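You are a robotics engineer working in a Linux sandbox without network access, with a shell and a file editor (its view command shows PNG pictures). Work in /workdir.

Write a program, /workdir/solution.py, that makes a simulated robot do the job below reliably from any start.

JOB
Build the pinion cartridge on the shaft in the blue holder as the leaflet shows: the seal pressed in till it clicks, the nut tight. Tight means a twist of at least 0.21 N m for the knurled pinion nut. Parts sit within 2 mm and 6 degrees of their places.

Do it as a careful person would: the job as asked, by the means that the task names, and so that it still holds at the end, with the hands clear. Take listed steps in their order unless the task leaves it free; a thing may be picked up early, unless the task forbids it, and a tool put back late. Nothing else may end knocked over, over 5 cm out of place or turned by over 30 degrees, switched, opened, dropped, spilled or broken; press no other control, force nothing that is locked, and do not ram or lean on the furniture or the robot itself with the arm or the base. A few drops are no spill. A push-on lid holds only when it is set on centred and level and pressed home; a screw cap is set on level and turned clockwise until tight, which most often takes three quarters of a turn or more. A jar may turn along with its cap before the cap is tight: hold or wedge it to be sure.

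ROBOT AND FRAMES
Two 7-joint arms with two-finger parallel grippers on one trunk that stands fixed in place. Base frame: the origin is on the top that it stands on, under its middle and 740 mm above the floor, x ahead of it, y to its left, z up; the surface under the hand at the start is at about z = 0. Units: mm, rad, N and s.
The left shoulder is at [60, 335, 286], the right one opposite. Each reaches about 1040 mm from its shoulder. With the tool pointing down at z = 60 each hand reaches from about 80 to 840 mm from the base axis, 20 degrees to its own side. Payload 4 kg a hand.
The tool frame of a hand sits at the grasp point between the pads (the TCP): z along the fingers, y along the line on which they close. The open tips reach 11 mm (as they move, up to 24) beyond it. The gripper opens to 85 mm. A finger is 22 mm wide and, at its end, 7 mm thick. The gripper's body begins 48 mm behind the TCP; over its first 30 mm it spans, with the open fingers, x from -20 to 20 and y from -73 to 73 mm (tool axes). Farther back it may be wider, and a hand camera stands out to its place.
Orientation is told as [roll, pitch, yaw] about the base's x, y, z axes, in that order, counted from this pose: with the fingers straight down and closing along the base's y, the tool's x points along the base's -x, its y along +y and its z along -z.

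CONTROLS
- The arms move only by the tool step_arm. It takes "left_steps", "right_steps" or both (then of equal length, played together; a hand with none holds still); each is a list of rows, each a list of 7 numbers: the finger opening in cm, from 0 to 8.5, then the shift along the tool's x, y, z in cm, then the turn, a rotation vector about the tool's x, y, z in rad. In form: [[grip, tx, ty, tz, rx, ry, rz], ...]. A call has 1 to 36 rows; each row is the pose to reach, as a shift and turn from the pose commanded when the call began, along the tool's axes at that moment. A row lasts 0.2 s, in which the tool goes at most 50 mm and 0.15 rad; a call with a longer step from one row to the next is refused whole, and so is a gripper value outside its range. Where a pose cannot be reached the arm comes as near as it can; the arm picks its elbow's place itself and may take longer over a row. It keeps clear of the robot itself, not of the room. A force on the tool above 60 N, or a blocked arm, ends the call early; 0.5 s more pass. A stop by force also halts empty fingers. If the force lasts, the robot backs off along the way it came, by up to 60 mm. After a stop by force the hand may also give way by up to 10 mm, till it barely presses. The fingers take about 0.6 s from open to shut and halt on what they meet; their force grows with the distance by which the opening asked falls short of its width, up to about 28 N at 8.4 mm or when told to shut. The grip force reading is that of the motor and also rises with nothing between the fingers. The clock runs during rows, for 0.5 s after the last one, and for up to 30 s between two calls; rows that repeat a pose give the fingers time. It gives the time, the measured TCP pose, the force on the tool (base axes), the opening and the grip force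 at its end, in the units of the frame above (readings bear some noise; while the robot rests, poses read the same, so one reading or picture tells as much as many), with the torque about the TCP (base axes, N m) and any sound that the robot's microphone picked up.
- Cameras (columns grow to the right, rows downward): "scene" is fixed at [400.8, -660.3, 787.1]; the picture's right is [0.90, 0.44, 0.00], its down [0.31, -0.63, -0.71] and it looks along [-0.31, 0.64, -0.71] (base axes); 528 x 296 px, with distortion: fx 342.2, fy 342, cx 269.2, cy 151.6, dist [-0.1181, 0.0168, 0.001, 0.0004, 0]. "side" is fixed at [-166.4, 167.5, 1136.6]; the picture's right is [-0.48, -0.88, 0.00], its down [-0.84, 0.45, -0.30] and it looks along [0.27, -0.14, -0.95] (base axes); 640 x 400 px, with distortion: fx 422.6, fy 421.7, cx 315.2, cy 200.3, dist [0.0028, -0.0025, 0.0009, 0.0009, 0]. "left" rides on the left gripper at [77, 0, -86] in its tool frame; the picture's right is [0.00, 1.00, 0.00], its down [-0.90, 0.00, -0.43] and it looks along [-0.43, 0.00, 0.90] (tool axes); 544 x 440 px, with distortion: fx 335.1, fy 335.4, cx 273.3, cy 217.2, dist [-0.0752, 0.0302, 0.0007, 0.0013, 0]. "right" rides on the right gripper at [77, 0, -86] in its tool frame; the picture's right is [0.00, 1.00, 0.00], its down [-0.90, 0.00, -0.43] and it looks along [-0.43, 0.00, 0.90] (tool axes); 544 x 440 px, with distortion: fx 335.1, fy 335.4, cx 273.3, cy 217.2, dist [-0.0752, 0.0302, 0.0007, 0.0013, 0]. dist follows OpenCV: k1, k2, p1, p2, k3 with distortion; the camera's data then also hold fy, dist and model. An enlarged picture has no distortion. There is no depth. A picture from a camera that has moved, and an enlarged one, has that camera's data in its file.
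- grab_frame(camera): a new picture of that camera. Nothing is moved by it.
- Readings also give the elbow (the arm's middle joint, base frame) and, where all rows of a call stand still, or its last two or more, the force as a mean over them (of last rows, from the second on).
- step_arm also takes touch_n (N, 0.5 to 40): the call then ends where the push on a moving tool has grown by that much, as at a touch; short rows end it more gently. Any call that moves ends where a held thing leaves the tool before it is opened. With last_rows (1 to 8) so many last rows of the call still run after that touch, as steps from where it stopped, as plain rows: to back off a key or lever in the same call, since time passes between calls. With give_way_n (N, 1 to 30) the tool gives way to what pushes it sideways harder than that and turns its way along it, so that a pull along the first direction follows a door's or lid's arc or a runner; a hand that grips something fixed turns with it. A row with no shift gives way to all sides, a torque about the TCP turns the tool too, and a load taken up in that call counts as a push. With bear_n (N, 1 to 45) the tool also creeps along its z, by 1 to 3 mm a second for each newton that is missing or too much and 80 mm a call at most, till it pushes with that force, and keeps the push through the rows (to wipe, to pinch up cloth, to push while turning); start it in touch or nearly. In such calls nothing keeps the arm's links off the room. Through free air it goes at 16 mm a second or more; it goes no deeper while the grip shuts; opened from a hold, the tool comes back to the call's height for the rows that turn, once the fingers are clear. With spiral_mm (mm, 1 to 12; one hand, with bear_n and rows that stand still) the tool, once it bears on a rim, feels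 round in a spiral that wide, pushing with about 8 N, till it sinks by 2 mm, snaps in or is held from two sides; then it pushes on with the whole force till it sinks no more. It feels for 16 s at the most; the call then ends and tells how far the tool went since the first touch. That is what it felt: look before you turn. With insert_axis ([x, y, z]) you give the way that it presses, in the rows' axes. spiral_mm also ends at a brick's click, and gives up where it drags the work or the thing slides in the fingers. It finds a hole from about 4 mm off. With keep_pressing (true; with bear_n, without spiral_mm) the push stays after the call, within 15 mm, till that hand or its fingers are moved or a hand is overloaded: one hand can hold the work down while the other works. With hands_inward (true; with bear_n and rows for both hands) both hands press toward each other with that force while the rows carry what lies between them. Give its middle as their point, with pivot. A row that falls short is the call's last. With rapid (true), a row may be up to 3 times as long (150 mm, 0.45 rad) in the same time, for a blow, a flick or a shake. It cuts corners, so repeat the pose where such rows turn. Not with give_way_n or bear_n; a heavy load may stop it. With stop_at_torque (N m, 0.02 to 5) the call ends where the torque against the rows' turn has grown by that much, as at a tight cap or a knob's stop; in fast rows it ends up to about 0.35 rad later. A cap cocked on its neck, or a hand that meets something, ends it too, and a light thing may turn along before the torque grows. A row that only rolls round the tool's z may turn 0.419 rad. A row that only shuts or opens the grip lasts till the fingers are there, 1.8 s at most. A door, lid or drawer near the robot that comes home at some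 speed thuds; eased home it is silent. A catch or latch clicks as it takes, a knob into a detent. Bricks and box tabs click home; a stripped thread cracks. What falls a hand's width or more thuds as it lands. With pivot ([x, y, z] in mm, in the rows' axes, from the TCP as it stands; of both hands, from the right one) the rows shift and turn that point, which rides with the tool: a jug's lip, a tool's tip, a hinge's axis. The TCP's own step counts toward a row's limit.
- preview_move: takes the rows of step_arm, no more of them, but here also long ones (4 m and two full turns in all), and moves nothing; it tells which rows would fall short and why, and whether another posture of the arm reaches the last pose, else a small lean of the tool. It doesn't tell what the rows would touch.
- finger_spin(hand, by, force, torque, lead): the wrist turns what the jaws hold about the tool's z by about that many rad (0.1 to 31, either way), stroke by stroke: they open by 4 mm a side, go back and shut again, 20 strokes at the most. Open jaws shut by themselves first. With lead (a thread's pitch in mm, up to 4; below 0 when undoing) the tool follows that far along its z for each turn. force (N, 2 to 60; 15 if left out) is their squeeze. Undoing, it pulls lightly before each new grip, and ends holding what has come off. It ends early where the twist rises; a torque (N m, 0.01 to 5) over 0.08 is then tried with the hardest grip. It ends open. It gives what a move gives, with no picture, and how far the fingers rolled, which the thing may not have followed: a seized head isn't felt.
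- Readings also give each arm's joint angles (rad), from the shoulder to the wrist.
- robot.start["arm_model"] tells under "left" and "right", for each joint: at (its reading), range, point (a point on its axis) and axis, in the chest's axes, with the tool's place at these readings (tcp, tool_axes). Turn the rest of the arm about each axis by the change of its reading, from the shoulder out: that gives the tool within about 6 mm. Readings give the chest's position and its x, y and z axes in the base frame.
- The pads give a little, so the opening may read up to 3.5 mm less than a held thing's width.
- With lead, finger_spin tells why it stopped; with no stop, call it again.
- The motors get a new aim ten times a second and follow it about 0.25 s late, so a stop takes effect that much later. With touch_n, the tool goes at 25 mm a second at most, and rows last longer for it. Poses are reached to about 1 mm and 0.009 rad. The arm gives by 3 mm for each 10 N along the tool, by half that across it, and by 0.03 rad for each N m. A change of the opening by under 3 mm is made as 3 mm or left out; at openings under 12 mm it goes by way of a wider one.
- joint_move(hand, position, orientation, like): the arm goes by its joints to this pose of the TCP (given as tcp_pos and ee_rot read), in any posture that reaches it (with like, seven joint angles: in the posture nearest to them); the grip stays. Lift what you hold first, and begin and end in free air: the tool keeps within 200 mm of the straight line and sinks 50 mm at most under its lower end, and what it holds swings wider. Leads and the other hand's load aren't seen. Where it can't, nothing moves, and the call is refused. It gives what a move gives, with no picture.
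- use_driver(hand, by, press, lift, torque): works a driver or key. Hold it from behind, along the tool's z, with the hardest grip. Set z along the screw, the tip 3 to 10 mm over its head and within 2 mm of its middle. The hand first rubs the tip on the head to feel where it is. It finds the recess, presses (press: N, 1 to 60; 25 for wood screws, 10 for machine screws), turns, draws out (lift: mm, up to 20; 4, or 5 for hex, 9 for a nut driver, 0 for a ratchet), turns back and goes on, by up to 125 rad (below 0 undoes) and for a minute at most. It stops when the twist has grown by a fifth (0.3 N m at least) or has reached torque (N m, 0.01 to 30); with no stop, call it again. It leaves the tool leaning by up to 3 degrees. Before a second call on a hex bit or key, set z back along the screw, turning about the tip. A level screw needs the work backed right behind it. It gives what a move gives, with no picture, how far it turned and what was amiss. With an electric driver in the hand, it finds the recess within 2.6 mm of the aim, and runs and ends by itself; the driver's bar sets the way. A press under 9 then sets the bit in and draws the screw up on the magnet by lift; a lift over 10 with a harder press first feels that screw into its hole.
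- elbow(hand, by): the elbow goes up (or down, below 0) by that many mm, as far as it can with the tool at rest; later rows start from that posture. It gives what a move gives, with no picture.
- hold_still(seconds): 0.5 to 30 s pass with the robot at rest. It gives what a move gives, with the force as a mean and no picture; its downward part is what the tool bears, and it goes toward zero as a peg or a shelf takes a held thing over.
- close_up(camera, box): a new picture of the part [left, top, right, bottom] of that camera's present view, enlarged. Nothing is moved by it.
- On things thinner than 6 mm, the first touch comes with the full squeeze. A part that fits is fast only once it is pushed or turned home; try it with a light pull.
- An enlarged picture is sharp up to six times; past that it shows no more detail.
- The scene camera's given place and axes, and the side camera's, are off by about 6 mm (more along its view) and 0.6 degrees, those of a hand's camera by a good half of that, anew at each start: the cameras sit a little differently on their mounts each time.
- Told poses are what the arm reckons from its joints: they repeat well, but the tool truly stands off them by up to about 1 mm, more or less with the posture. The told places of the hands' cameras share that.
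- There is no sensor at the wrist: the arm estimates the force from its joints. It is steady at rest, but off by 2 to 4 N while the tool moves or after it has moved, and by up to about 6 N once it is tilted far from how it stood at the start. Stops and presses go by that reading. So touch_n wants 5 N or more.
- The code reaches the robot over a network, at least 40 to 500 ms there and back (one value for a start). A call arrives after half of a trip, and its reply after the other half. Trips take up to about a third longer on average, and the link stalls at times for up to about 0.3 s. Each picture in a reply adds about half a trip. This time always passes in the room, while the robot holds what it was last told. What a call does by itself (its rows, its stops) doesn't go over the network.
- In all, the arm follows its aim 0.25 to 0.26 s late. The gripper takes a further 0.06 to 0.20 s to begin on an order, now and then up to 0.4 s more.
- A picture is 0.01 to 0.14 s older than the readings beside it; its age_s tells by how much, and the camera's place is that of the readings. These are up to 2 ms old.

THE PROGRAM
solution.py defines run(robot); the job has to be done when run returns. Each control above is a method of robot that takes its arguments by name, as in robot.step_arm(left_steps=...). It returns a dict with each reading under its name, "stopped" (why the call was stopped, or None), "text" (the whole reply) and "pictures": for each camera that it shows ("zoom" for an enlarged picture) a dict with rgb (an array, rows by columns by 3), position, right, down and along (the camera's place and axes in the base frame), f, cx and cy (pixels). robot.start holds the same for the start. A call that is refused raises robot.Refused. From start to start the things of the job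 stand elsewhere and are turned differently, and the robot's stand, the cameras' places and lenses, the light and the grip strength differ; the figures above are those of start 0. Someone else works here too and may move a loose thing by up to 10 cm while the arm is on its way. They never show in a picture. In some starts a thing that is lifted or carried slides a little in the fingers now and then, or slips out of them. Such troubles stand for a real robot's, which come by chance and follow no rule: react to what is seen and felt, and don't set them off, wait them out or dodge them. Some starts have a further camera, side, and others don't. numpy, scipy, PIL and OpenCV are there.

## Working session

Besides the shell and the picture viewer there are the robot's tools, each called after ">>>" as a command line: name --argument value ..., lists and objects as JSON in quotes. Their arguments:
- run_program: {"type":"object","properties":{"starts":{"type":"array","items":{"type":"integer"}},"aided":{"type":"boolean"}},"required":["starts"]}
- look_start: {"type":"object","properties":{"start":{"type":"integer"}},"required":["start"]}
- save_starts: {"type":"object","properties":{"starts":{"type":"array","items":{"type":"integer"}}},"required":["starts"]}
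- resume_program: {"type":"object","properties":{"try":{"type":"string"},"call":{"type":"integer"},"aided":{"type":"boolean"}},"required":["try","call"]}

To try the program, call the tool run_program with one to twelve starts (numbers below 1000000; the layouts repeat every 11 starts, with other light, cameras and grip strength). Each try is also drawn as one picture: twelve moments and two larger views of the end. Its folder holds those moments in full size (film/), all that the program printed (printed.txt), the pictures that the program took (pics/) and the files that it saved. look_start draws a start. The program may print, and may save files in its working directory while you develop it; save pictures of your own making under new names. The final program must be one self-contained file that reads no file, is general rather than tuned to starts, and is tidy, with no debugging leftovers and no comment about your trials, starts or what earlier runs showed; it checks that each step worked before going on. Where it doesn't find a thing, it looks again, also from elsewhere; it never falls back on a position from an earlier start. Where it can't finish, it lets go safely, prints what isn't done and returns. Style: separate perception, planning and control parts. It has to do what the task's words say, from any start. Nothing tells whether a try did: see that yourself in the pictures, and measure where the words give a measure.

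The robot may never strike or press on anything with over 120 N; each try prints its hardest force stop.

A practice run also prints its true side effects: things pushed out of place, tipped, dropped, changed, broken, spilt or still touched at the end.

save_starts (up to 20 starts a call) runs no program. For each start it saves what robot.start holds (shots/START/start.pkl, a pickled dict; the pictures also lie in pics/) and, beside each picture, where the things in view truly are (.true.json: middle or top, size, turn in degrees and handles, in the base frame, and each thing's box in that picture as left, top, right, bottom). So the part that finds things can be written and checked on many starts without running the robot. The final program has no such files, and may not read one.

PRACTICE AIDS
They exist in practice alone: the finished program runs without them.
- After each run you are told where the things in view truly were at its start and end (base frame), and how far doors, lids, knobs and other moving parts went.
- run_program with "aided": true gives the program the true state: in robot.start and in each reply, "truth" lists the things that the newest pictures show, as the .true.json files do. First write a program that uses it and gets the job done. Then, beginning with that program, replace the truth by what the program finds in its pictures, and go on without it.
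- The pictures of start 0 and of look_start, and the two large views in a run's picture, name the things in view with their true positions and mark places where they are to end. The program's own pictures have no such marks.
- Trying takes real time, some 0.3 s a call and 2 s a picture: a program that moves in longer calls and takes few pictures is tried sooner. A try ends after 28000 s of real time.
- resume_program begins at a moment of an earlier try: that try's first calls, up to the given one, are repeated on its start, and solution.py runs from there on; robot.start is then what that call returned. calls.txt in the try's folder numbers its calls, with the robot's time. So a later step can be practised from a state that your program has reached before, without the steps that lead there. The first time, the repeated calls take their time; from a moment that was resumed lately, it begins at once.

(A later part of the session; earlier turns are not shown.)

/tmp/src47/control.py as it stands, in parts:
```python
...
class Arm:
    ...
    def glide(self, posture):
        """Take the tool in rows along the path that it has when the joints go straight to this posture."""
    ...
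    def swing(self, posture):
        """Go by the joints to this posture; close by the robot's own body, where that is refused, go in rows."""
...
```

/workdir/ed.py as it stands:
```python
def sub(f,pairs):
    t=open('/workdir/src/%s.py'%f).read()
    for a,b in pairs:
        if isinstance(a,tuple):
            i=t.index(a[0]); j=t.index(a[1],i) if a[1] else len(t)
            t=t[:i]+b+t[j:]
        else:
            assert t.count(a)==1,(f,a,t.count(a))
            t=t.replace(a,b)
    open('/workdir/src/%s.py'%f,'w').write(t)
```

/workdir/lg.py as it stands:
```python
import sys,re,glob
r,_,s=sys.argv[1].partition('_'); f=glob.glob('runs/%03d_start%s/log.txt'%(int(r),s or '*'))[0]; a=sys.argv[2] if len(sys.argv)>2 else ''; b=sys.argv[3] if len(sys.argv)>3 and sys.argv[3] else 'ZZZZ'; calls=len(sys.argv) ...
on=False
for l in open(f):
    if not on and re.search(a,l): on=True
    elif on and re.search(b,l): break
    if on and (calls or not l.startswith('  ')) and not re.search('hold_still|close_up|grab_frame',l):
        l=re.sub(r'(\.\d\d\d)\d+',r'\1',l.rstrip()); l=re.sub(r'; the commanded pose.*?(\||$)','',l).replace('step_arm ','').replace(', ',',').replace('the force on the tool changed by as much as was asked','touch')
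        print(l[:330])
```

>>> run_program --starts '[2003,2007,168,169,170,171,172,173,174,175,176,177]' --aided true

```text
start 2003: the program ran to its end; ended at 1040 s after 548 calls; force stops 0; side effects: none; picture: runs/060_start2003/film.png
truly, at the start (base frame, mm): brass depth shim middle [33.0, -110.0, 16.0], turned -75.0 degrees; large bearing cone middle [146.0, -348.0, 8.0], turned -88.0 degrees; large bearing cup middle [232.0, -185.0, 7.0], turned -84.0 degrees; black spacer sleeve middle [232.0, -91.0, 11.0], turned -122.0 degrees; red bearing cage middle [251.0, -283.0, 30.0], turned -67.0 degrees; small bearing cup middle [211.0, -522.0, 6.0], turned -83.0 degrees; small bearing cone middle [124.0, -670.0, 8.0], turned -90.0 degrees; black oil slinger middle [49.0, -170.0, 16.0], turned -75.0 degrees; splined drive flange middle [265.0, -608.0, 13.0], turned -117.0 degrees; pinion washer middle [64.0, -226.0, 17.0], turned -75.0 degrees; green oil seal middle [57.0, -519.0, 6.0], turned -118.0 degrees; knurled pinion nut middle [4.0, -652.0, 8.0], turned -91.0 degrees; pinion leaflet middle [506.0, -463.0, 133.0], turned -83.0 degrees; pinion shaft middle [180.0, -430.0, 70.0], turned -90.0 degrees; white tray middle [305.0, 185.0, 13.0], turned -90.0 degrees
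truly, at the end (base frame, mm): brass depth shim middle [180.0, -430.0, 39.0], turned -17.0 degrees; large bearing cone middle [180.0, -429.0, 47.0], turned -139.0 degrees; large bearing cup middle [180.0, -430.0, 49.0], turned -81.0 degrees; black spacer sleeve middle [180.0, -429.0, 66.0], turned -79.0 degrees; red bearing cage middle [180.0, -430.0, 74.0], turned -37.0 degrees; small bearing cup middle [180.0, -430.0, 83.0], turned -59.0 degrees; small bearing cone middle [180.0, -429.0, 85.0], turned -126.0 degrees; black oil slinger middle [180.0, -429.0, 93.0], turned -19.0 degrees; splined drive flange middle [180.0, -430.0, 106.0], turned 142.0 degrees; pinion washer middle [180.0, -429.0, 120.0], turned -58.0 degrees; green oil seal middle [180.0, -430.0, 101.0], turned -108.0 degrees; knurled pinion nut middle [180.0, -430.0, 129.0], turned 87.0 degrees; pinion shaft middle [180.0, -430.0, 70.0], turned -94.0 degrees; pinion leaflet middle [506.0, -463.0, 133.0], turned -83.0 degrees; shim board middle [49.0, -170.0, 8.0], turned -75.0 degrees
Trying to fit the nut: it is no longer where it was.
The cartridge is built.

start 2007: the program ran to its end; ended at 961 s after 491 calls; force stops 0; side effects: none; picture: runs/060_start2007/film.png
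truly, at the start (base frame, mm): brass depth shim middle [246.0, -166.0, 16.0], turned 101.0 degrees; large bearing cone middle [261.0, 38.0, 8.0], turned 51.0 degrees; large bearing cup middle [21.0, -220.0, 7.0], turned 99.0 degrees; black spacer sleeve middle [185.0, -234.0, 11.0], turned 84.0 degrees; red bearing cage middle [-6.0, -107.0, 30.0], turned 86.0 degrees; small bearing cup middle [164.0, 153.0, 6.0], turned 103.0 degrees; small bearing cone middle [170.0, 279.0, 8.0], turned 115.0 degrees; black oil slinger middle [234.0, -106.0, 16.0], turned 101.0 degrees; splined drive flange middle [47.0, 208.0, 13.0], turned 121.0 degrees; pinion washer middle [224.0, -49.0, 17.0], turned 101.0 degrees; green oil seal middle [270.0, 138.0, 6.0], turned 110.0 degrees; knurled pinion nut middle [263.0, 318.0, 8.0], turned 83.0 degrees; pinion shaft middle [120.0, 30.0, 70.0], turned 90.0 degrees; shim board middle [234.0, -106.0, 8.0], turned 101.0 degrees
truly, at the end (base frame, mm): brass depth shim middle [120.0, 30.0, 39.0], turned 63.0 degrees; large bearing cone middle [120.0, 30.0, 47.0], turned 13.0 degrees; large bearing cup middle [120.0, 30.0, 49.0], turned 69.0 degrees; black spacer sleeve middle [120.0, 30.0, 66.0], turned 53.0 degrees; red bearing cage middle [120.0, 30.0, 73.0], turned 140.0 degrees; small bearing cup middle [120.0, 30.0, 83.0], turned 126.0 degrees; small bearing cone middle [120.0, 30.0, 85.0], turned 155.0 degrees; black oil slinger middle [120.0, 30.0, 93.0], turned 77.0 degrees; splined drive flange middle [120.0, 30.0, 106.0], turned -161.0 degrees; pinion washer middle [120.0, 30.0, 120.0], turned 81.0 degrees; green oil seal middle [120.0, 30.0, 101.0], turned 82.0 degrees; knurled pinion nut middle [120.0, 30.0, 129.0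], turned -117.0 degrees; pinion shaft middle [120.0, 30.0, 70.0], turned 83.0 degrees; shim board middle [234.0, -106.0, 8.0], turned 101.0 degrees; pinion leaflet middle [-216.0, -23.0, 133.0], turned 92.0 degrees
Trying to fit the large bearing cone: the large bearing cone slipped out of the fingers.
Trying to fit the nut: no arm can get there.
Trying to fit the nut: no arm can get there.
The cartridge is built.

start 168: the program ran to its end; ended at 902 s after 493 calls; force stops 0; side effects: none; picture: runs/060_start168/film.png
truly, at the start (base frame, mm): brass depth shim middle [315.0, -193.0, 16.0], turned 83.0 degrees; large bearing cone middle [323.0, 5.0, 8.0], turned 78.0 degrees; large bearing cup middle [90.0, -76.0, 7.0], turned 118.0 degrees; black spacer sleeve middle [147.0, -293.0, 11.0], turned 117.0 degrees; red bearing cage middle [101.0, -188.0, 30.0], turned 96.0 degrees; small bearing cup middle [202.0, 110.0, 6.0], turned 106.0 degrees; small bearing cone middle [124.0, 195.0, 8.0], turned 96.0 degrees; black oil slinger middle [323.0, -131.0, 16.0], turned 83.0 degrees; splined drive flange middle [9.0, 193.0, 13.0], turned 113.0 degrees; pinion washer middle [330.0, -74.0, 17.0], turned 83.0 degrees; green oil seal middle [285.0, 208.0, 6.0], turned 95.0 degrees; knurled pinion nut middle [283.0, 274.0, 8.0], turned 104.0 degrees; shim board middle [323.0, -131.0, 8.0], turned 83.0 degrees; pinion shaft middle [170.0, 30.0, 70.0], turned 90.0 degrees
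truly, at the end (base frame, mm): brass depth shim middle [170.0, 30.0, 39.0], turned 47.0 degrees; large bearing cone middle [170.0, 30.0, 47.0], turned 38.0 degrees; large bearing cup middle [170.0, 31.0, 49.0], turned 114.0 degrees; black spacer sleeve middle [170.0, 30.0, 66.0], turned 79.0 degrees; red bearing cage middle [170.0, 31.0, 74.0], turned 81.0 degrees; small bearing cup middle [170.0, 31.0, 83.0], turned 124.0 degrees; small bearing cone middle [170.0, 30.0, 85.0], turned 79.0 degrees; black oil slinger middle [170.0, 30.0, 93.0], turned 75.0 degrees; splined drive flange middle [170.0, 30.0, 106.0], turned 79.0 degrees; pinion washer middle [170.0, 31.0, 120.0], turned 113.0 degrees; green oil seal middle [170.0, 31.0, 101.0], turned 90.0 degrees; knurled pinion nut middle [170.0, 30.0, 129.0], turned -135.0 degrees; pinion shaft middle [170.0, 30.0, 70.0], turned 83.0 degrees; shim board middle [323.0, -131.0, 8.0], turned 83.0 degrees; pinion leaflet middle [-159.0, -25.0, 133.0], turned 89.0 degrees
The cartridge is built.

start 169: the program ran to its end; ended at 876 s after 501 calls; force stops 0; side effects: none; picture: runs/060_start169/film.png
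truly, at the start (base frame, mm): brass depth shim middle [57.0, -105.0, 16.0], turned -88.0 degrees; large bearing cone middle [140.0, -233.0, 8.0], turned -102.0 degrees; large bearing cup middle [246.0, -100.0, 7.0], turned -108.0 degrees; black spacer sleeve middle [271.0, 12.0, 11.0], turned -52.0 degrees; red bearing cage middle [241.0, -213.0, 30.0], turned -89.0 degrees; small bearing cone middle [140.0, -547.0, 8.0], turned -82.0 degrees; black oil slinger middle [59.0, -167.0, 16.0], turned -88.0 degrees; splined drive flange middle [228.0, -523.0, 13.0], turned -82.0 degrees; pinion washer middle [61.0, -225.0, 17.0], turned -88.0 degrees; green oil seal middle [62.0, -436.0, 6.0], turned -59.0 degrees; knurled pinion nut middle [11.0, -598.0, 8.0], turned -126.0 degrees; pinion leaflet middle [458.0, -408.0, 133.0], turned -77.0 degrees
truly, at the end (base frame, mm): large bearing cone middle [179.0, -330.0, 47.0], turned -167.0 degrees; large bearing cup middle [180.0, -330.0, 49.0], turned -99.0 degrees; black spacer sleeve middle [179.0, -330.0, 66.0], turned -64.0 degrees; red bearing cage middle [179.0, -330.0, 74.0], turned -97.0 degrees; splined drive flange middle [179.0, -330.0, 106.0], turned -159.0 degrees; pinion washer middle [179.0, -330.0, 120.0], turned -75.0 degrees; green oil seal middle [179.0, -330.0, 101.0], turned 13.0 degrees; knurled pinion nut middle [179.0, -330.0, 129.0], turned 102.0 degrees; pinion shaft middle [179.0, -330.0, 70.0], turned -95.0 degrees; shim board middle [59.0, -167.0, 8.0], turned -88.0 degrees; pinion leaflet middle [458.0, -408.0, 133.0], turned -77.0 degrees
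The cartridge is built.

start 170: the program ran to its end; ended at 957 s after 471 calls; force stops 0; side effects: none; picture: runs/060_start170/film.png
truly, at the start (base frame, mm): brass depth shim middle [246.0, -166.0, 16.0], turned 101.0 degrees; large bearing cone middle [261.0, 38.0, 8.0], turned 51.0 degrees; large bearing cup middle [21.0, -220.0, 7.0], turned 99.0 degrees; black spacer sleeve middle [185.0, -234.0, 11.0], turned 84.0 degrees; red bearing cage middle [-6.0, -107.0, 30.0], turned 86.0 degrees; small bearing cup middle [164.0, 153.0, 6.0], turned 103.0 degrees; small bearing cone middle [170.0, 279.0, 8.0], turned 115.0 degrees; black oil slinger middle [234.0, -106.0, 16.0], turned 101.0 degrees; splined drive flange middle [47.0, 208.0, 13.0], turned 121.0 degrees; pinion washer middle [224.0, -49.0, 17.0], turned 101.0 degrees; green oil seal middle [270.0, 138.0, 6.0], turned 110.0 degrees; knurled pinion nut middle [263.0, 318.0, 8.0], turned 83.0 degrees; pinion shaft middle [120.0, 30.0, 70.0], turned 90.0 degrees; shim board middle [234.0, -106.0, 8.0], turned 101.0 degrees
truly, at the end (base frame, mm): brass depth shim middle [120.0, 30.0, 39.0], turned 61.0 degrees; large bearing cone middle [120.0, 30.0, 47.0], turned 9.0 degrees; large bearing cup middle [120.0, 30.0, 49.0], turned 75.0 degrees; black spacer sleeve middle [120.0, 30.0, 66.0], turned 51.0 degrees; red bearing cage middle [120.0, 30.0, 74.0], turned 139.0 degrees; small bearing cup middle [121.0, 30.0, 83.0], turned 116.0 degrees; small bearing cone middle [120.0, 30.0, 85.0], turned 138.0 degrees; black oil slinger middle [120.0, 30.0, 93.0], turned 77.0 degrees; splined drive flange middle [120.0, 30.0, 106.0], turned 138.0 degrees; pinion washer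 middle [120.0, 30.0, 120.0], turned 83.0 degrees; green oil seal middle [120.0, 30.0, 101.0], turned 123.0 degrees; knurled pinion nut middle [120.0, 30.0, 129.0], turned -34.0 degrees; pinion shaft middle [120.0, 30.0, 70.0], turned 82.0 degrees; shim board middle [234.0, -106.0, 8.0], turned 101.0 degrees; pinion leaflet middle [-216.0, -23.0, 133.0], turned 92.0 degrees
Trying to fit the large bearing cone: the large bearing cone slipped out of the fingers.
Trying to fit the drive flange: it is no longer where it was.
The cartridge is built.

start 171: the program ran to its end; ended at 985 s after 453 calls; force stops 0; side effects: none; picture: runs/060_start171/film.png
truly, at the start (base frame, mm): brass depth shim middle [274.0, -258.0, 16.0], turned 82.0 degrees; large bearing cone middle [175.0, -83.0, 8.0], turned 83.0 degrees; large bearing cup middle [193.0, -181.0, 7.0], turned 99.0 degrees; black spacer sleeve middle [12.0, -257.0, 11.0], turned 80.0 degrees; red bearing cage middle [58.0, -151.0, 30.0], turned 73.0 degrees; small bearing cup middle [236.0, 33.0, 6.0], turned 104.0 degrees; small bearing cone middle [165.0, 270.0, 8.0], turned 104.0 degrees; black oil slinger middle [283.0, -196.0, 16.0], turned 82.0 degrees; splined drive flange middle [75.0, 185.0, 13.0], turned 90.0 degrees; pinion washer middle [291.0, -139.0, 17.0], turned 82.0 degrees; green oil seal middle [188.0, 194.0, 6.0], turned 86.0 degrees; knurled pinion nut middle [152.0, 333.0, 8.0], turned 86.0 degrees; shim board middle [283.0, -196.0, 8.0], turned 82.0 degrees
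truly, at the end (base frame, mm): brass depth shim middle [120.0, 30.0, 39.0], turned 46.0 degrees; large bearing cone middle [120.0, 30.0, 47.0], turned 68.0 degrees; large bearing cup middle [120.0, 30.0, 49.0], turned 53.0 degrees; black spacer sleeve middle [120.0, 30.0, 66.0], turned 16.0 degrees; red bearing cage middle [120.0, 29.0, 74.0], turned 79.0 degrees; small bearing cup middle [120.0, 30.0, 83.0], turned 73.0 degrees; small bearing cone middle [120.0, 30.0, 85.0], turned 136.0 degrees; black oil slinger middle [120.0, 30.0, 93.0], turned 60.0 degrees; splined drive flange middle [120.0, 30.0, 106.0], turned -161.0 degrees; pinion washer middle [120.0, 30.0, 120.0], turned 101.0 degrees; green oil seal middle [120.0, 29.0, 101.0], turned 95.0 degrees; knurled pinion nut middle [120.0, 30.0, 129.0], turned -63.0 degrees; pinion shaft middle [120.0, 30.0, 70.0], turned 82.0 degrees; pinion leaflet middle [-209.0, -33.0, 133.0], turned 96.0 degrees; shim board middle [283.0, -196.0, 8.0], turned 82.0 degrees
The cartridge is built.

start 172: the program ran to its end; ended at 1052 s after 480 calls; force stops 0; side effects: none; picture: runs/060_start172/film.png
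truly, at the start (base frame, mm): brass depth shim middle [341.0, -322.0, 16.0], turned 87.0 degrees; large bearing cone middle [269.0, -73.0, 8.0], turned 72.0 degrees; large bearing cup middle [169.0, -187.0, 7.0], turned 71.0 degrees; black spacer sleeve middle [198.0, -349.0, 11.0], turned 126.0 degrees; red bearing cage middle [56.0, -189.0, 30.0], turned 70.0 degrees; small bearing cup middle [154.0, 67.0, 6.0], turned 63.0 degrees; small bearing cone middle [75.0, 228.0, 8.0], turned 95.0 degrees; black oil slinger middle [345.0, -260.0, 16.0], turned 87.0 degrees; splined drive flange middle [40.0, 129.0, 13.0], turned 77.0 degrees; pinion washer middle [349.0, -202.0, 17.0], turned 87.0 degrees; green oil seal middle [273.0, 104.0, 6.0], turned 109.0 degrees; knurled pinion nut middle [198.0, 291.0, 8.0], turned 92.0 degrees; shim board middle [345.0, -260.0, 8.0], turned 87.0 degrees
truly, at the end (base frame, mm): brass depth shim middle [170.0, -20.0, 39.0], turned 115.0 degrees; large bearing cone middle [170.0, -20.0, 47.0], turned 108.0 degrees; large bearing cup middle [169.0, -20.0, 49.0], turned 46.0 degrees; black spacer sleeve middle [170.0, -20.0, 66.0], turned 97.0 degrees; red bearing cage middle [170.0, -20.0, 74.0], turned 80.0 degrees; small bearing cup middle [169.0, -20.0, 83.0], turned 82.0 degrees; small bearing cone middle [170.0, -20.0, 85.0], turned -16.0 degrees; black oil slinger middle [170.0, -20.0, 93.0], turned 109.0 degrees; splined drive flange middle [170.0, -20.0, 106.0], turned 19.0 degrees; pinion washer middle [170.0, -20.0, 120.0], turned 88.0 degrees; green oil seal middle [170.0, -20.0, 101.0], turned 78.0 degrees; knurled pinion nut middle [170.0, -20.0, 129.0], turned -69.0 degrees; pinion shaft middle [170.0, -20.0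, 70.0], turned 83.0 degrees; pinion leaflet middle [-174.0, -31.0, 133.0], turned 92.0 degrees; shim board middle [345.0, -260.0, 8.0], turned 87.0 degrees
Trying to fit the large bearing cone: the fingers met something on the way down.
The cartridge is built.

start 173: the program ran to its end; ended at 838 s after 457 calls; force stops 0; side effects: none; picture: runs/060_start173/film.png
truly, at the start (base frame, mm): brass depth shim middle [294.0, -203.0, 16.0], turned 86.0 degrees; large bearing cone middle [284.0, 15.0, 8.0], turned 93.0 degrees; large bearing cup middle [185.0, -135.0, 7.0], turned 78.0 degrees; black spacer sleeve middle [277.0, -264.0, 11.0], turned 100.0 degrees; red bearing cage middle [20.0, -148.0, 30.0], turned 107.0 degrees; small bearing cup middle [113.0, 160.0, 6.0], turned 115.0 degrees; small bearing cone middle [181.0, 285.0, 8.0], turned 121.0 degrees; black oil slinger middle [298.0, -142.0, 16.0], turned 86.0 degrees; splined drive flange middle [14.0, 99.0, 13.0], turned 56.0 degrees; pinion washer middle [302.0, -84.0, 17.0], turned 86.0 degrees; green oil seal middle [231.0, 89.0, 6.0], turned 88.0 degrees; knurled pinion nut middle [315.0, 205.0, 8.0], turned 98.0 degrees; shim board middle [298.0, -142.0, 8.0], turned 86.0 degrees; pinion shaft middle [120.0, 30.0, 70.0], turned 90.0 degrees
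truly, at the end (base frame, mm): brass depth shim middle [120.0, 30.0, 39.0], turned 48.0 degrees; large bearing cone middle [120.0, 30.0, 47.0], turned 49.0 degrees; large bearing cup middle [120.0, 31.0, 49.0], turned 50.0 degrees; black spacer sleeve middle [120.0, 30.0, 66.0], turned 47.0 degrees; red bearing cage middle [120.0, 30.0, 74.0], turned 80.0 degrees; small bearing cup middle [120.0, 30.0, 83.0], turned 148.0 degrees; small bearing cone middle [120.0, 30.0, 85.0], turned 142.0 degrees; black oil slinger middle [120.0, 30.0, 93.0], turned 51.0 degrees; splined drive flange middle [120.0, 30.0, 106.0], turned 20.0 degrees; pinion washer middle [120.0, 30.0, 120.0], turned 100.0 degrees; green oil seal middle [120.0, 30.0, 101.0], turned 79.0 degrees; knurled pinion nut middle [120.0, 30.0, 129.0], turned -31.0 degrees; pinion shaft middle [120.0, 30.0, 70.0], turned 84.0 degrees; shim board middle [298.0, -142.0, 8.0], turned 86.0 degrees; pinion leaflet middle [-204.0, 22.0, 133.0], turned 94.0 degrees
Trying to fit the large bearing cone: it is no longer where it was.
The cartridge is built.

start 174: the program ran to its end; ended at 804 s after 426 calls; force stops 0; side effects: none; picture: runs/060_start174/film.png
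truly, at the start (base frame, mm): brass depth shim middle [266.0, -231.0, 16.0], turned 76.0 degrees; large bearing cone middle [169.0, -152.0, 8.0], turned 120.0 degrees; large bearing cup middle [31.0, -109.0, 7.0], turned 89.0 degrees; black spacer sleeve middle [170.0, -234.0, 11.0], turned 68.0 degrees; red bearing cage middle [26.0, -227.0, 30.0], turned 92.0 degrees; small bearing cup middle [235.0, 0.0, 6.0], turned 102.0 degrees; small bearing cone middle [55.0, 201.0, 8.0], turned 99.0 degrees; black oil slinger middle [281.0, -171.0, 16.0], turned 76.0 degrees; splined drive flange middle [13.0, 117.0, 13.0], turned 118.0 degrees; pinion washer middle [294.0, -114.0, 17.0], turned 76.0 degrees; green oil seal middle [254.0, 167.0, 6.0], turned 104.0 degrees; knurled pinion nut middle [175.0, 161.0, 8.0], turned 93.0 degrees; shim board middle [281.0, -171.0, 8.0], turned 76.0 degrees
truly, at the end (base frame, mm): brass depth shim middle [120.0, -20.0, 39.0], turned 31.0 degrees; large bearing cone middle [120.0, -20.0, 47.0], turned 102.0 degrees; large bearing cup middle [120.0, -20.0, 49.0], turned 90.0 degrees; black spacer sleeve middle [120.0, -20.0, 66.0], turned 29.0 degrees; red bearing cage middle [120.0, -20.0, 74.0], turned 14.0 degrees; small bearing cup middle [120.0, -20.0, 83.0], turned 89.0 degrees; small bearing cone middle [120.0, -20.0, 85.0], turned 156.0 degrees; black oil slinger middle [120.0, -20.0, 93.0], turned 33.0 degrees; splined drive flange middle [120.0, -20.0, 106.0], turned 77.0 degrees; pinion washer middle [120.0, -20.0, 120.0], turned 82.0 degrees; green oil seal middle [120.0, -20.0, 101.0], turned 113.0 degrees; knurled pinion nut middle [120.0, -20.0, 129.0], turned -68.0 degrees; pinion shaft middle [120.0, -20.0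, 70.0], turned 81.0 degrees; shim board middle [281.0, -171.0, 8.0], turned 76.0 degrees; pinion leaflet middle [-179.0, -46.0, 133.0], turned 89.0 degrees; bolt bin middle [450.0, 705.0, 420.0], turned 0.0 degrees
Trying to fit the large bearing cone: the large bearing cone slipped out of the fingers.
The cartridge is built.

start 175: the program ran to its end; ended at 913 s after 461 calls; force stops 0; side effects: none; picture: runs/060_start175/film.png
truly, at the start (base frame, mm): brass depth shim middle [319.0, -270.0, 16.0], turned 73.0 degrees; large bearing cone middle [190.0, -173.0, 8.0], turned 84.0 degrees; large bearing cup middle [225.0, -259.0, 7.0], turned 89.0 degrees; black spacer sleeve middle [316.0, -349.0, 11.0], turned 84.0 degrees; red bearing cage middle [43.0, -132.0, 30.0], turned 74.0 degrees; small bearing cup middle [171.0, 142.0, 6.0], turned 92.0 degrees; small bearing cone middle [85.0, 226.0, 8.0], turned 60.0 degrees; black oil slinger middle [336.0, -211.0, 16.0], turned 73.0 degrees; splined drive flange middle [21.0, 126.0, 13.0], turned 103.0 degrees; pinion washer middle [353.0, -155.0, 17.0], turned 73.0 degrees; green oil seal middle [341.0, 76.0, 6.0], turned 108.0 degrees; knurled pinion nut middle [271.0, 236.0, 8.0], turned 65.0 degrees; shim board middle [336.0, -211.0, 8.0], turned 73.0 degrees; pinion shaft middle [170.0, -20.0, 70.0], turned 90.0 degrees
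truly, at the end (base frame, mm): brass depth shim middle [170.0, -20.0, 39.0], turned 115.0 degrees; large bearing cone middle [170.0, -20.0, 47.0], turned 96.0 degrees; large bearing cup middle [170.0, -20.0, 49.0], turned 126.0 degrees; black spacer sleeve middle [170.0, -20.0, 66.0], turned 129.0 degrees; red bearing cage middle [170.0, -20.0, 74.0], turned 82.0 degrees; small bearing cup middle [170.0, -20.0, 83.0], turned 82.0 degrees; small bearing cone middle [170.0, -20.0, 85.0], turned -54.0 degrees; black oil slinger middle [170.0, -20.0, 93.0], turned 38.0 degrees; splined drive flange middle [170.0, -20.0, 106.0], turned 80.0 degrees; pinion washer middle [170.0, -20.0, 120.0], turned 99.0 degrees; green oil seal middle [170.0, -20.0, 101.0], turned 77.0 degrees; knurled pinion nut middle [170.0, -20.0, 129.0], turned -80.0 degrees; pinion shaft middle [170.0, -20.0, 70.0], turned 84.0 degrees; shim board middle [336.0, -211.0, 8.0], turned 73.0 degrees; pinion leaflet middle [-170.0, -41.0, 133.0], turned 86.0 degrees
Trying to fit the small bearing cup: it is no longer where it was.
The cartridge is built.

start 176: the program ran to its end; ended at 893 s after 472 calls; force stops 0; side effects: none; picture: runs/060_start176/film.png
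truly, at the start (base frame, mm): brass depth shim middle [57.0, 237.0, 16.0], turned -101.0 degrees; large bearing cone middle [201.0, 56.0, 8.0], turned -56.0 degrees; large bearing cup middle [142.0, 145.0, 7.0], turned -68.0 degrees; black spacer sleeve middle [163.0, 240.0, 11.0], turned -126.0 degrees; red bearing cage middle [319.0, 92.0, 30.0], turned -87.0 degrees; small bearing cup middle [164.0, -121.0, 6.0], turned -93.0 degrees; small bearing cone middle [151.0, -262.0, 8.0], turned -102.0 degrees; black oil slinger middle [45.0, 176.0, 16.0], turned -101.0 degrees; splined drive flange middle [255.0, -227.0, 13.0], turned -62.0 degrees; pinion washer middle [33.0, 119.0, 17.0], turned -101.0 degrees; green oil seal middle [90.0, -81.0, 6.0], turned -75.0 degrees; knurled pinion nut middle [158.0, -329.0, 8.0], turned -62.0 degrees; pinion leaflet middle [514.0, -67.0, 133.0], turned -84.0 degrees; white tray middle [305.0, 585.0, 13.0], turned -90.0 degrees; pinion shaft middle [180.0, -30.0, 70.0], turned -90.0 degrees
truly, at the end (base frame, mm): brass depth shim middle [180.0, -30.0, 39.0], turned -98.0 degrees; large bearing cone middle [180.0, -30.0, 47.0], turned -55.0 degrees; large bearing cup middle [180.0, -30.0, 49.0], turned -87.0 degrees; black spacer sleeve middle [180.0, -30.0, 66.0], turned 149.0 degrees; red bearing cage middle [180.0, -30.0, 73.0], turned -99.0 degrees; small bearing cup middle [180.0, -30.0, 83.0], turned -141.0 degrees; small bearing cone middle [180.0, -30.0, 85.0], turned -109.0 degrees; black oil slinger middle [180.0, -30.0, 93.0], turned -114.0 degrees; splined drive flange middle [180.0, -30.0, 106.0], turned -41.0 degrees; pinion washer middle [180.0, -30.0, 120.0], turned -105.0 degrees; green oil seal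 middle [180.0, -30.0, 101.0], turned -82.0 degrees; knurled pinion nut middle [180.0, -30.0, 129.0], turned 76.0 degrees; pinion shaft middle [180.0, -30.0, 70.0], turned -97.0 degrees; shim board middle [45.0, 176.0, 8.0], turned -101.0 degrees; pinion leaflet middle [514.0, -67.0, 133.0], turned -84.0 degrees; white tray middle [305.0, 585.0, 13.0], turned -90.0 degrees
The cartridge is built.

start 177: the program ran to its end; ended at 1159 s after 557 calls; force stops 0; side effects: none; picture: runs/060_start177/film.png
truly, at the start (base frame, mm): brass depth shim middle [33.0, -110.0, 16.0], turned -75.0 degrees; large bearing cone middle [146.0, -348.0, 8.0], turned -88.0 degrees; large bearing cup middle [232.0, -185.0, 7.0], turned -84.0 degrees; black spacer sleeve middle [232.0, -91.0, 11.0], turned -122.0 degrees; red bearing cage middle [251.0, -283.0, 30.0], turned -67.0 degrees; small bearing cup middle [211.0, -522.0, 6.0], turned -83.0 degrees; small bearing cone middle [124.0, -670.0, 8.0], turned -90.0 degrees; black oil slinger middle [49.0, -170.0, 16.0], turned -75.0 degrees; splined drive flange middle [265.0, -608.0, 13.0], turned -117.0 degrees; pinion washer middle [64.0, -226.0, 17.0], turned -75.0 degrees; green oil seal middle [57.0, -519.0, 6.0], turned -118.0 degrees; knurled pinion nut middle [4.0, -652.0, 8.0], turned -91.0 degrees; pinion leaflet middle [506.0, -463.0, 133.0], turned -83.0 degrees; pinion shaft middle [180.0, -430.0, 70.0], turned -90.0 degrees
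truly, at the end (base frame, mm): brass depth shim middle [180.0, -430.0, 39.0], turned -23.0 degrees; large bearing cone middle [180.0, -430.0, 47.0], turned -148.0 degrees; large bearing cup middle [180.0, -430.0, 49.0], turned -80.0 degrees; black spacer sleeve middle [180.0, -430.0, 66.0], turned -82.0 degrees; red bearing cage middle [180.0, -430.0, 74.0], turned -40.0 degrees; small bearing cup middle [180.0, -430.0, 83.0], turned -62.0 degrees; small bearing cone middle [180.0, -430.0, 85.0], turned -131.0 degrees; black oil slinger middle [180.0, -430.0, 93.0], turned -26.0 degrees; splined drive flange middle [180.0, -430.0, 106.0], turned 138.0 degrees; pinion washer middle [179.0, -430.0, 120.0], turned -61.0 degrees; green oil seal middle [180.0, -430.0, 101.0], turned -111.0 degrees; knurled pinion nut middle [180.0, -430.0, 129.0], turned 85.0 degrees; pinion shaft middle [180.0, -430.0, 70.0], turned -98.0 degrees; pinion leaflet middle [506.0, -463.0, 133.0], turned -83.0 degrees; shim board middle [49.0, -170.0, 8.0], turned -75.0 degrees
The cartridge is built.
```

```bash
cd /workdir && python3 lg.py 60_2007 'DONE fit the washer' 'DONE fit the nut' | cut -c1-230 | head -50; echo ------; python3 lg.py 60_172 'DONE fit the brass' 'DONE fit the large bearing cone' c | cut -c1-250 | head -24; grep -c "take failed" runs/060_*/log.txt runs/057_*/log.txt | grep -v ":0"
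```

```text
===== DONE fit the washer ck 13 call 384 t 608.2 cpu 36
pick left -1.047 0.524 1.483 [0.5,0.54,0.0,2.26,-2.78,-0.84,0.24]
loose [263.23,317.62,2.18] 0.7 [0.69,0.71]
loose [263.06,317.69,-0.23] 0.874 [0.93,0.82]
401 joint_move REFUSED it found no way there; nothing moved
take failed joint_move was refused: it found no way there; nothing moved [0.87,0.29,0.0,2.09,-0.54,1.07,2.35]
402 joint_move REFUSED it found no way there; nothing moved
take failed joint_move was refused: it found no way there; nothing moved [0.03,0.38,-1.0,2.18,-0.29,0.79,1.82]
403 joint_move REFUSED it found no way there; nothing moved
take failed joint_move was refused: it found no way there; nothing moved [0.37,0.48,-0.77,1.96,-0.16,1.07,2.12]
404 joint_move REFUSED it found no way there; nothing moved
take failed joint_move was refused: it found no way there; nothing moved [0.64,0.56,-0.65,1.78,-0.02,1.3,2.39]
405 joint_move REFUSED it found no way there; nothing moved
take failed joint_move was refused: it found no way there; nothing moved [0.81,0.13,0.0,2.32,-0.74,0.83,2.1]
TROUBLE fit the nut no arm can get there
pick left -1.047 0.524 2.253 [0.49,0.54,0.0,2.25,-2.78,-0.84,0.24]
loose [262.75,318.88,0.17] 0.73 [0.83,0.63]
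loose [262.95,318.6,-0.3] 0.868 [0.93,0.8]
425 joint_move REFUSED it found no way there; nothing moved
take failed joint_move was refused: it found no way there; nothing moved [0.25,0.78,-1.23,1.85,0.26,1.22,1.84]
426 joint_move REFUSED it found no way there; nothing moved
take failed joint_move was refused: it found no way there; nothing moved [0.51,0.82,-1.16,1.7,0.35,1.45,2.16]
427 joint_move REFUSED it found no way there; nothing moved
take failed joint_move was refused: it found no way there; nothing moved [-0.15,0.68,-1.45,2.18,0.23,0.77,1.23]
428 joint_move REFUSED it found no way there; nothing moved
take failed joint_move was refused: it found no way there; nothing moved [-0.02,0.72,-1.36,2.06,0.22,0.93,1.46]
429 joint_move REFUSED it found no way there; nothing moved
take failed joint_move was refused: it found no way there; nothing moved [1.74,0.59,0.6,1.68,-0.23,1.5,-2.89]
TROUBLE fit the nut no arm can get there
pick left -1.047 0.524 2.278 [0.49,0.54,0.0,2.26,-2.78,-0.84,0.24]
loose [262.54,318.44,0.18] 0.734 [0.85,0.62]
loose [262.33,318.24,-0.28] 0.863 [0.93,0.79]
mount -1.047 1.781 [0.62,0.83,-1.14,1.66,-2.74,-1.54,-0.82]
held [0.06,-0.05,-0.3] [0.05,-0.06] 0.957 tip [119.86,29.46,131.91] 0.925
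miss [0.03,-0.15,-0.0] 0.0
down 128.849 wanted 127.5 [-0.5,-1.9,5.7]
held [-0.16,-0.06,-0.76] [0.13,-0.04] 0.96 tip [119.82,29.46,132.09] 0.497
inspect nut tip [119.5,29.76,132.0] 10.75 0.029 [0.3,-0.36,-0.0]
on shaft 0.98 [-0.06,-0.09,-0.9]
------
===== DONE fit the brass shim ck 2 call 76 t 131.6 cpu 18
   77 left  t 134.3 [165.0,-20.6,194.7] [0.0,0.527,-2.88] F [1.5,1.9,0.3] w 58.0 0.1
   78 joint_move left  t 136.1 [263.4,-75.6,134.3] [-0.004,0.527,-2.971] F [0.8,1.4,-0.8] w 58.0 0.1
   79 joint_move left  t 137.5 [263.2,-76.1,84.2] [-0.002,0.524,-2.969] F [1.5,0.5,-0.6] w 58.0 0.1
pick left -2.967 0.524 1.849 [1.45,0.67,0.0,1.88,0.78,0.79,-2.25]
    truth 81 [[269.0,-73.0,8.0],72.0,0,[0.0,16.0]]
loose [268.56,-73.06,0.27] 0.945 [0.99,0.99,0.85]
   82 left  t 140.7 [267.1,-73.5,51.5] [-0.002,0.522,-2.969] F [0.4,2.0,-0.8] w 58.0 0.0
   83 left {'touch_n': 6.0} t 143.0 [267.9,-73.1,28.7] [0.002,0.522,-2.967] F [1.3,2.2,0.6] w 58.0 0.3 stopped in row 7 (left hand): touch
TROUBLE fit the large bearing cone the fingers met something on the way down
   84 left  t 145.2 [266.9,-72.8,195.1] [0.0,0.52,-2.967] F [0.7,0.3,-0.9] w 58.0 0.0
   85 left  t 146.9 [267.0,-72.8,194.6] [0.0,0.522,-2.967] F [0.6,0.4,-0.8] w 84.8 0.1
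   86 joint_move left  t 148.8 [166.4,-123.9,287.5] [0.0,0.335,-3.056] F [0.8,2.0,-0.5] w 84.8 0.0
    truth 88 [[262.0,-127.0,8.0],71.0,0,[0.0,16.0]]
survey left [206.81,-121.31,393.94] None
    truth 89 [[262.0,-127.0,8.0],71.0,0,[0.0,16.0]]
recognise [262.28,-126.09,0.0] large bearing cone 0.0 False 0.924 [1.0,0.99,0.8] -0.582 [0.0,-0.0]
   90 left  t 155.0 [166.9,-123.8,287.1] [-0.002,0.335,-3.054] F [0.7,1.7,-0.2] w 58.0 0.0
   91 joint_move left  t 157.6 [260.5,-125.8,84.1] [0.0,0.527,-3.14] F [-0.2,1.6,-0.2] w 58.0 0.1
pick left -3.142 0.524 1.875 [1.47,0.71,0.0,1.8,0.81,0.75,-2.11]
    truth 93 [[262.0,-127.0,8.0],71.0,0,[0.0,16.0]]
loose [261.8,-127.14,0.22] 0.953 [0.99,0.99,0.88]
   94 left  t 160.7 [260.5,-126.7,50.9] [0.0,0.529,-3.138] F [-0.8,0.8,-0.5] w 58.0 0.0
   95 left {'touch_n': 6.0} t 162.9 [260.8,-126.8,22.2] [0.0,0.529,-3.138] F [1.4,-1.4,1.9] w 58.0 0.4
runs/060_start169/log.txt:1
runs/060_start2007/log.txt:10
```

```bash
cd /workdir && sed -n 48,242p src/plan.py
```

```text
    square = (points ** 2).sum(-1)[..., None] - 2 * points @ balls[:, :3].T + (balls[:, :3] ** 2).sum(1)
    return np.sqrt(np.maximum(square, 0)) - balls[:, 3]


def checked_chain(lengths, passes):
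    """The shortest chain from node 0 to node 1 whose joins all pass, or None; a join is tested when it is wanted."""
    checked = set()
    for _ in range(400):
        total, before = dijkstra(lengths, indices=0, return_predecessors=True)
        if np.isinf(total[1]):
            break
        chain = [1]
        while chain[0]:
            chain.insert(0, before[chain[0]])
        for a, b in zip(chain, chain[1:]):
            if (a, b) not in checked and not passes(a, b):
                lengths[a, b] = lengths[b, a] = np.inf
                break
            checked.add((a, b))
        else:
            return chain
    return None


@dataclass
class Stance:
    """A way for one hand to do something: the tool's place and axes and the arm's posture at each waypoint."""
    hand: str
    yaw: float
    lean: float
    points: np.ndarray
    turns: np.ndarray
    postures: np.ndarray
    cost: float


class Planner:
    """Chooses postures and joint paths that keep clear of the robot, the work and the room."""

    def __init__(self, start):
        self.arms = {h: Kinematics(start['arm_model'][h], start['chest position']) for h in HANDS}
        self.posture = {h: np.array(start[h + '_joint angles']) for h in HANDS}
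        self.fixed_posts = np.vstack([TRUNK_POSTS] + [
            COLUMN_POSTS + (*kin.shoulder[:2], 0, 0, 0) for kin in self.arms.values()])
        self.random = np.random.default_rng(0)
        self.things = NO_POSTS
        self.tower = NO_POSTS
        self.whim = 0.0          # weight of chance in the choice of stances, raised to try a step another way
        self.missed = []         # postures to which no way was found
        self.floor = 140.0
        self.strip = np.array([0., 300.])
        self.room = np.array([[-60., -450.], [480., 450.]])
        for hand in HANDS:
            centres, radii = self.balls(hand, self.posture[hand], hand_balls(85))
            self.allow(centres[0, :, :2] - radii[:, None] - 30)
            self.allow(centres[0, :, :2] + radii[:, None] + 30)

    def allow(self, points):
        """Widen the floor area within which the arms may move."""
        points = np.vstack([self.room, points])
        self.room = np.array([points.min(0), points.max(0)])

    def admit(self, foot, radius):
        """Let the hands get at a part wherever it has come to lie, with more room the more tries have failed."""
        reach = max(radius, 25) + 10 * self.whim
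        self.strip = np.array([min(self.strip[0], foot[0] - reach), max(self.strip[1], foot[0] + reach)])

    def balls(self, hand, q, shape):
        places, _, tcp, axes = self.arms[hand].forward(q)
        share = np.linspace(0, 1, 7)[:, None]
        upper = places[:, 1, None] + share * (places[:, 3] - places[:, 1])[:, None]
        fore = places[:, 3, None] + share[1:-1] * (places[:, 5] - places[:, 3])[:, None]
        tool = tcp[:, None] + shape[:, :3] @ axes.transpose(0, 2, 1)
        radii = np.concatenate([[56, 52, 47, 47, 47, 47, 56, 50, 45, 45, 45, 48], shape[:, 3]])
        return np.concatenate([upper, fore, tool], 1), radii

    def body(self, hand, q):
        centres, radii = self.balls(hand, q, hand_balls(85))
        return np.column_stack([centres.reshape(-1, 3), np.tile(radii, len(centres))])

    def gap(self, hand, q, shape, posts, others=None, table=False):
        """Least clearance of each posture; others are further balls, such as the other arm."""
        centres, radii = self.balls(hand, q, shape)
        other = self.arms[HANDS[hand == 'left']]
        balls = np.vstack([MAST_BALLS, (*other.shoulder, 58)] + ([] if others is None else [others]))
        gaps = np.minimum(ball_gap(centres, balls).min(-1), (self.room[1] - centres[..., :2]).min(-1))
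        gaps = np.minimum(gaps, (centres[..., :2] - self.room[0]).min(-1))
        # The leaflet's stand may rise beyond the parts, on either side of the bench.
        beyond = np.maximum(centres[..., 0] - self.strip[1], self.strip[0] - centres[..., 0])
        gaps = np.minimum(gaps, np.maximum(0.45 * centres[..., 2] - 0.89 * beyond, centres[..., 2] - 270))
        low = slice(7, None)
        gaps[:, low] = np.minimum(gaps[:, low], post_gap(centres[:, low], np.vstack([self.fixed_posts, posts])).min(-1))
        own = np.linalg.norm(centres[:, 12:, None] - centres[:, None, :5], axis=-1) - radii[:5]
        gaps[:, 12:] = np.minimum(gaps[:, 12:], own.min(-1))
        if table:
            gaps = np.minimum(gaps, centres[..., 2] - self.floor)
        return (gaps - radii).min(1)

    def stances(self, hand, yaws, leans, waypoints, shape, posts, penalty=None):
        """Workable stances, cheapest first; waypoints(axes, leans) gives the TCP's places and the tool's axes."""
        kin = self.arms[hand]
        yaws, leans = (a.ravel() for a in np.meshgrid(yaws, leans))
        axes = rot(yaws[:, None] * UP) @ TOOL_DOWN @ rot(leans[:, None] * [0, 1, 0])
        points, turns = waypoints(axes[:, None], leans[:, None])
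        turns = np.broadcast_to(turns, points.shape + (3,))
        extra = self.whim * self.random.random(len(yaws)) + (0 if penalty is None else penalty(leans))
        pick, swivel, wrist = (a.ravel() for a in np.meshgrid(
            np.arange(len(yaws)), np.radians([0, -20, 20, -45, 45]), [0, 1]))
        reach = np.linalg.norm(points - kin.hand * turns[..., 2] - kin.shoulder, axis=-1)
        within = ((reach > 235) & (reach < kin.upper + kin.fore + 5)).all(1)[pick]
        if not within.any():
            return []
        pick, swivel = pick[within], swivel[within]
        q = kin.seeds(points[pick, 0], turns[pick, 0], swivel, wrist[within])
        keep = kin.slack(q) > -0.03
        pick, q, cost = pick[keep], q[keep, None], (extra[pick] + 1.2 * np.abs(swivel))[keep]
        gap = np.full(len(pick), np.inf)
        for k in range(points.shape[1]):
            if not len(pick):
                return []
            step, miss = kin.solve(q[:, -1], points[pick, k], turns[pick, k], 6)
            gap = np.minimum(gap, self.gap(hand, step, shape, posts))
            keep = (miss < 0.5) & (kin.slack(step) > 0.03) & (step[:, 3] > 0.25) & (gap > 2)
            q = np.concatenate([q, step[:, None]], 1)[keep]
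            pick, cost, gap = pick[keep], cost[keep], gap[keep]
        q = q[:, 1:]
        cost = (cost + 8 * np.maximum(0.25 - kin.slack(q).min(1), 0) + 4 * np.maximum(0.7 - q[:, :, 3].min(1), 0)
                + 3 * np.maximum(1 - gap / 20, 0) ** 2 + 2 * np.maximum(0.25 - np.abs(q[:, :, 1::4]).min((1, 2)), 0)
                + 0.7 * (q[:, 0, 5] < 0))
        return [Stance(hand, yaws[pick[i]], leans[pick[i]], points[pick[i]], turns[pick[i]], q[i], cost[i])
                for i in np.argsort(cost)]

    @staticmethod
    def travel(a, b):
        change = np.abs(np.asarray(a) - b)
        return 0.3 * change.max(-1) + 0.15 * change.sum(-1)

    def misses(self, stance):
        return sum(np.abs(stance.postures[0] - posture).max() < 0.2 for posture in self.missed)

    def effort(self, stance):
        """The stance's own cost together with that of the way to it."""
        return stance.cost + 0.35 * self.travel(stance.postures[0], self.posture[stance.hand]) + 6 * self.misses(stance)

    def route(self, hand, goal, shape, posts):
        """Postures whose straight joins lead clear from the present posture to the goal, or None."""
        kin, start = self.arms[hand], self.posture[hand]
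        idle = HANDS[hand == 'left']
        others = self.body(idle, self.posture[idle])

        def gap(q):
            return self.gap(hand, q, shape, posts, others, table=True)
        ends = np.array([start, goal])
        end_gaps = gap(ends)

        def passes(a, b, margin):
            line = np.linspace(a, b, int(np.abs(a - b).max() / 0.04) + 2)
            away = np.abs(line[:, None] - ends).max(-1)
            return (gap(line) >= np.minimum(margin, (end_gaps - 3 + 60 * away).min(1))).all()
        _, _, tcp, axes = kin.forward(ends)
        raised = np.vstack([kin.solve(ends, tcp + rise * UP, axes, 6)[0] for rise in (50, 110, 200)])
        for margin, count in ((25, 0), (25, 150), (12, 500)):
            drawn = start + self.random.random((count, 1)) * (goal - start)
            drawn += self.random.normal(0, 1, (count, 7)) * self.random.uniform(0.1, 0.7, (count, 1))
            nodes = np.vstack([raised, drawn, parked(ends[:, 6].mean())[:count]])
            nodes = np.vstack([ends, nodes[(kin.slack(nodes) > 0.06) & (nodes[:, 3] > 0.25) & (gap(nodes) > margin)]])
            lengths = self.travel(nodes[:, None], nodes) + 0.2
            chain = checked_chain(lengths, lambda a, b: passes(nodes[a], nodes[b], margin))
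            if chain:
                return self.split(hand, nodes[chain])
        return None

    def split(self, hand, nodes):
        """Cut the joins until the tool stays near the straight line between the ends of each."""
        legs = []
        for a, b in zip(nodes, nodes[1:]):
            tcp = self.arms[hand].forward(np.linspace(a, b, 11))[2]
            bulge = np.linalg.norm(tcp - np.linspace(tcp[0], tcp[-1], 11), axis=1).max()
            direct = bulge < 140 and tcp[:, 2].min() > min(tcp[0, 2], tcp[-1, 2]) - 30
            legs += [b] if direct else self.split(hand, [a, (a + b) / 2, b])
        return legs

    def rests(self, hand, busy):
        """Resting postures of a hand that leave room for the other arm's postures, best first."""
        others = self.body(HANDS[hand == 'left'], busy)
        now = self.posture[hand]
        q = np.vstack([now, parked(now[6])])
        centres, radii = self.balls(hand, q, hand_balls(85))
        apart = (ball_gap(centres[:, 2:], others).min(-1) - radii[2:]).min(1)
        clear = self.gap(hand, q, hand_balls(85), np.vstack([self.things, self.tower]), table=True)
        clear[0] = np.inf
        inward = np.maximum(1 - centres[:, -1, 1] / self.arms[hand].shoulder[1], 0)
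        cost = self.travel(q, now) + 6 * np.maximum(1 - apart / 110, 0) ** 2
        cost[1:] += 0.5 + inward[1:] + (centres[1:, -1, 2] > 800)
        return [q[i] for i in np.argsort(cost) if apart[i] > 12 and clear[i] > 20]
```

```bash
cd /workdir && python3 lg.py 60_2007 'DONE fit the washer' 'TROUBLE' c | cut -c1-200 | head -32; grep -n "take failed" -B4 runs/060_start169/log.txt | cut -c1-220; grep -c REFUSED runs/060_*/log.txt runs/057_*/log.txt | grep -v ":0"; sed -n 1,109p src/kin.py | grep -n "def \|LIMIT\|range" 
```

```text
===== DONE fit the washer ck 13 call 384 t 608.2 cpu 36
   385 left  t 610.1 [125.2,29.6,194.5] [0.002,0.522,0.0] F [-0.4,-1.5,0.3] w 44.5 0.0
   386 joint_move left  t 614.2 [111.6,-73.7,191.2] [0.08,0.667,0.763] F [0.0,-0.5,1.8] w 44.5 0.0
   387 joint_move left  t 617.7 [377.4,-238.8,454.2] [0.691,1.033,2.841] F [-0.3,-0.5,-0.4] w 44.5 0.0
   388 joint_move left  t 621.5 [344.8,-113.2,521.8] [0.814,-0.141,-2.206] F [-0.3,-0.9,0.3] w 44.5 0.1
   389 joint_move left  t 624.2 [265.1,309.7,193.5] [-0.003,0.525,-1.047] F [-0.5,-1.9,2.0] w 44.5 0.0
   390 joint_move left  t 626.2 [265.4,309.7,82.7] [-0.002,0.524,-1.045] F [-0.6,-1.8,2.3] w 44.5 0.0
pick left -1.047 0.524 1.483 [0.5,0.54,0.0,2.26,-2.78,-0.84,0.24]
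    truth 392 [[263.0,318.0,8.0],83.0,0,[0.0,16.0]]
loose [263.23,317.62,2.18] 0.7 [0.69,0.71]
   393 left  t 628.9 [267.4,310.4,50.2] [-0.002,0.524,-1.047] F [-0.4,-2.4,3.0] w 44.5 0.0
   394 left {'touch_n': 6.0} t 630.6 [267.3,309.8,28.8] [-0.002,0.524,-1.047] F [-0.5,-2.0,2.4] w 44.5 0.1
    truth 396 [[263.0,318.0,8.0],83.0,0,[0.0,16.0]]
loose [263.06,317.69,-0.23] 0.874 [0.93,0.82]
   397 left  t 633.7 [267.4,309.8,28.9] [-0.002,0.522,-1.047] F [-0.6,-1.9,1.7] w 31.6 40.8
   398 left  t 635.8 [267.3,310.5,43.5] [-0.002,0.522,-1.045] F [-0.7,-0.8,-0.6] w 31.6 40.8
   399 left  t 637.9 [265.3,309.5,83.4] [-0.002,0.522,-1.045] F [1.0,-1.9,-0.7] w 31.6 40.9
   400 joint_move left  t 641.5 [284.1,31.3,162.6] [0.227,0.304,-2.559] F [-1.2,0.4,1.3] w 31.6 40.9
401 joint_move REFUSED it found no way there; nothing moved
take failed joint_move was refused: it found no way there; nothing moved [0.87,0.29,0.0,2.09,-0.54,1.07,2.35]
402 joint_move REFUSED it found no way there; nothing moved
take failed joint_move was refused: it found no way there; nothing moved [0.03,0.38,-1.0,2.18,-0.29,0.79,1.82]
403 joint_move REFUSED it found no way there; nothing moved
take failed joint_move was refused: it found no way there; nothing moved [0.37,0.48,-0.77,1.96,-0.16,1.07,2.12]
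404 joint_move REFUSED it found no way there; nothing moved
take failed joint_move was refused: it found no way there; nothing moved [0.64,0.56,-0.65,1.78,-0.02,1.3,2.39]
405 joint_move REFUSED it found no way there; nothing moved
take failed joint_move was refused: it found no way there; nothing moved [0.81,0.13,0.0,2.32,-0.74,0.83,2.1]
137-   84 step_arm left  t 117.1 [139.3, -231.2, 24.5] [0.0, 0.595, 2.096] F [-2.2, 2.1, 5.7] w 49.7 39.7 
138-   85 step_arm left  t 119.1 [139.1, -230.7, 36.2] [0.002, 0.594, 2.096] F [0.8, 0.7, -3.2] w 49.7 39.2 
139-   86 step_arm left  t 121.3 [137.8, -238.9, 82.0] [0.003, 0.594, 2.096] F [-0.3, 0.5, -2.7] w 49.7 38.8 
140-87 joint_move REFUSED it found no way there; nothing moved
141:take failed joint_move was refused: it found no way there; nothing moved [1.24, 0.66, -0.0, 1.5, -0.62, 0.56, 1.05]
runs/060_start169/log.txt:1
runs/060_start171/log.txt:1
runs/060_start2007/log.txt:10
11:def rot(vector):
15:def rotvec(matrix):
19:def from_rpy(angles):
23:def to_rpy(axes):
27:def wrap(angle, period=2 * np.pi):
31:def unit(vector):
35:def tip_reach(opening):
43:    def __init__(self, model, chest):
55:        self.low, self.high = np.array(model['range']).T
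62:    def forward(self, q):
74:    def solve(self, q, tcp, axes, rounds=4):
77:        for done in range(rounds + 1):
87:    def seeds(self, tcp, axes, swivel, flip_wrist):
101:        def zyz(m, flip):
107:    def slack(self, q):
```

```bash
cd /workdir && cat > e73.py <<'EOF'
from ed import sub
sub('control',[
("    def swing(self, posture):","    def swing(self, posture, halvings=2):"),
("""            if (posture * self.planner.posture[self.hand])[1::4].min() < 0.03:
                raise
            return self.glide(posture)
""","""            start = self.planner.posture[self.hand]
            if (posture * start)[1::4].min() > 0.03:
                return self.glide(posture)
            if not halvings:
                raise
            # Rows cannot take the shoulder or the wrist through its straight position, so that stretch is cut off.
            self.swing((start + posture) / 2, halvings - 1)
            return self.swing(posture, halvings - 1)
"""),
])
EOF
python3 e73.py && python3 build.py dbg /workdir/runs/060_start2007/ck_13.pk exp15
```

```text
(no output)
```

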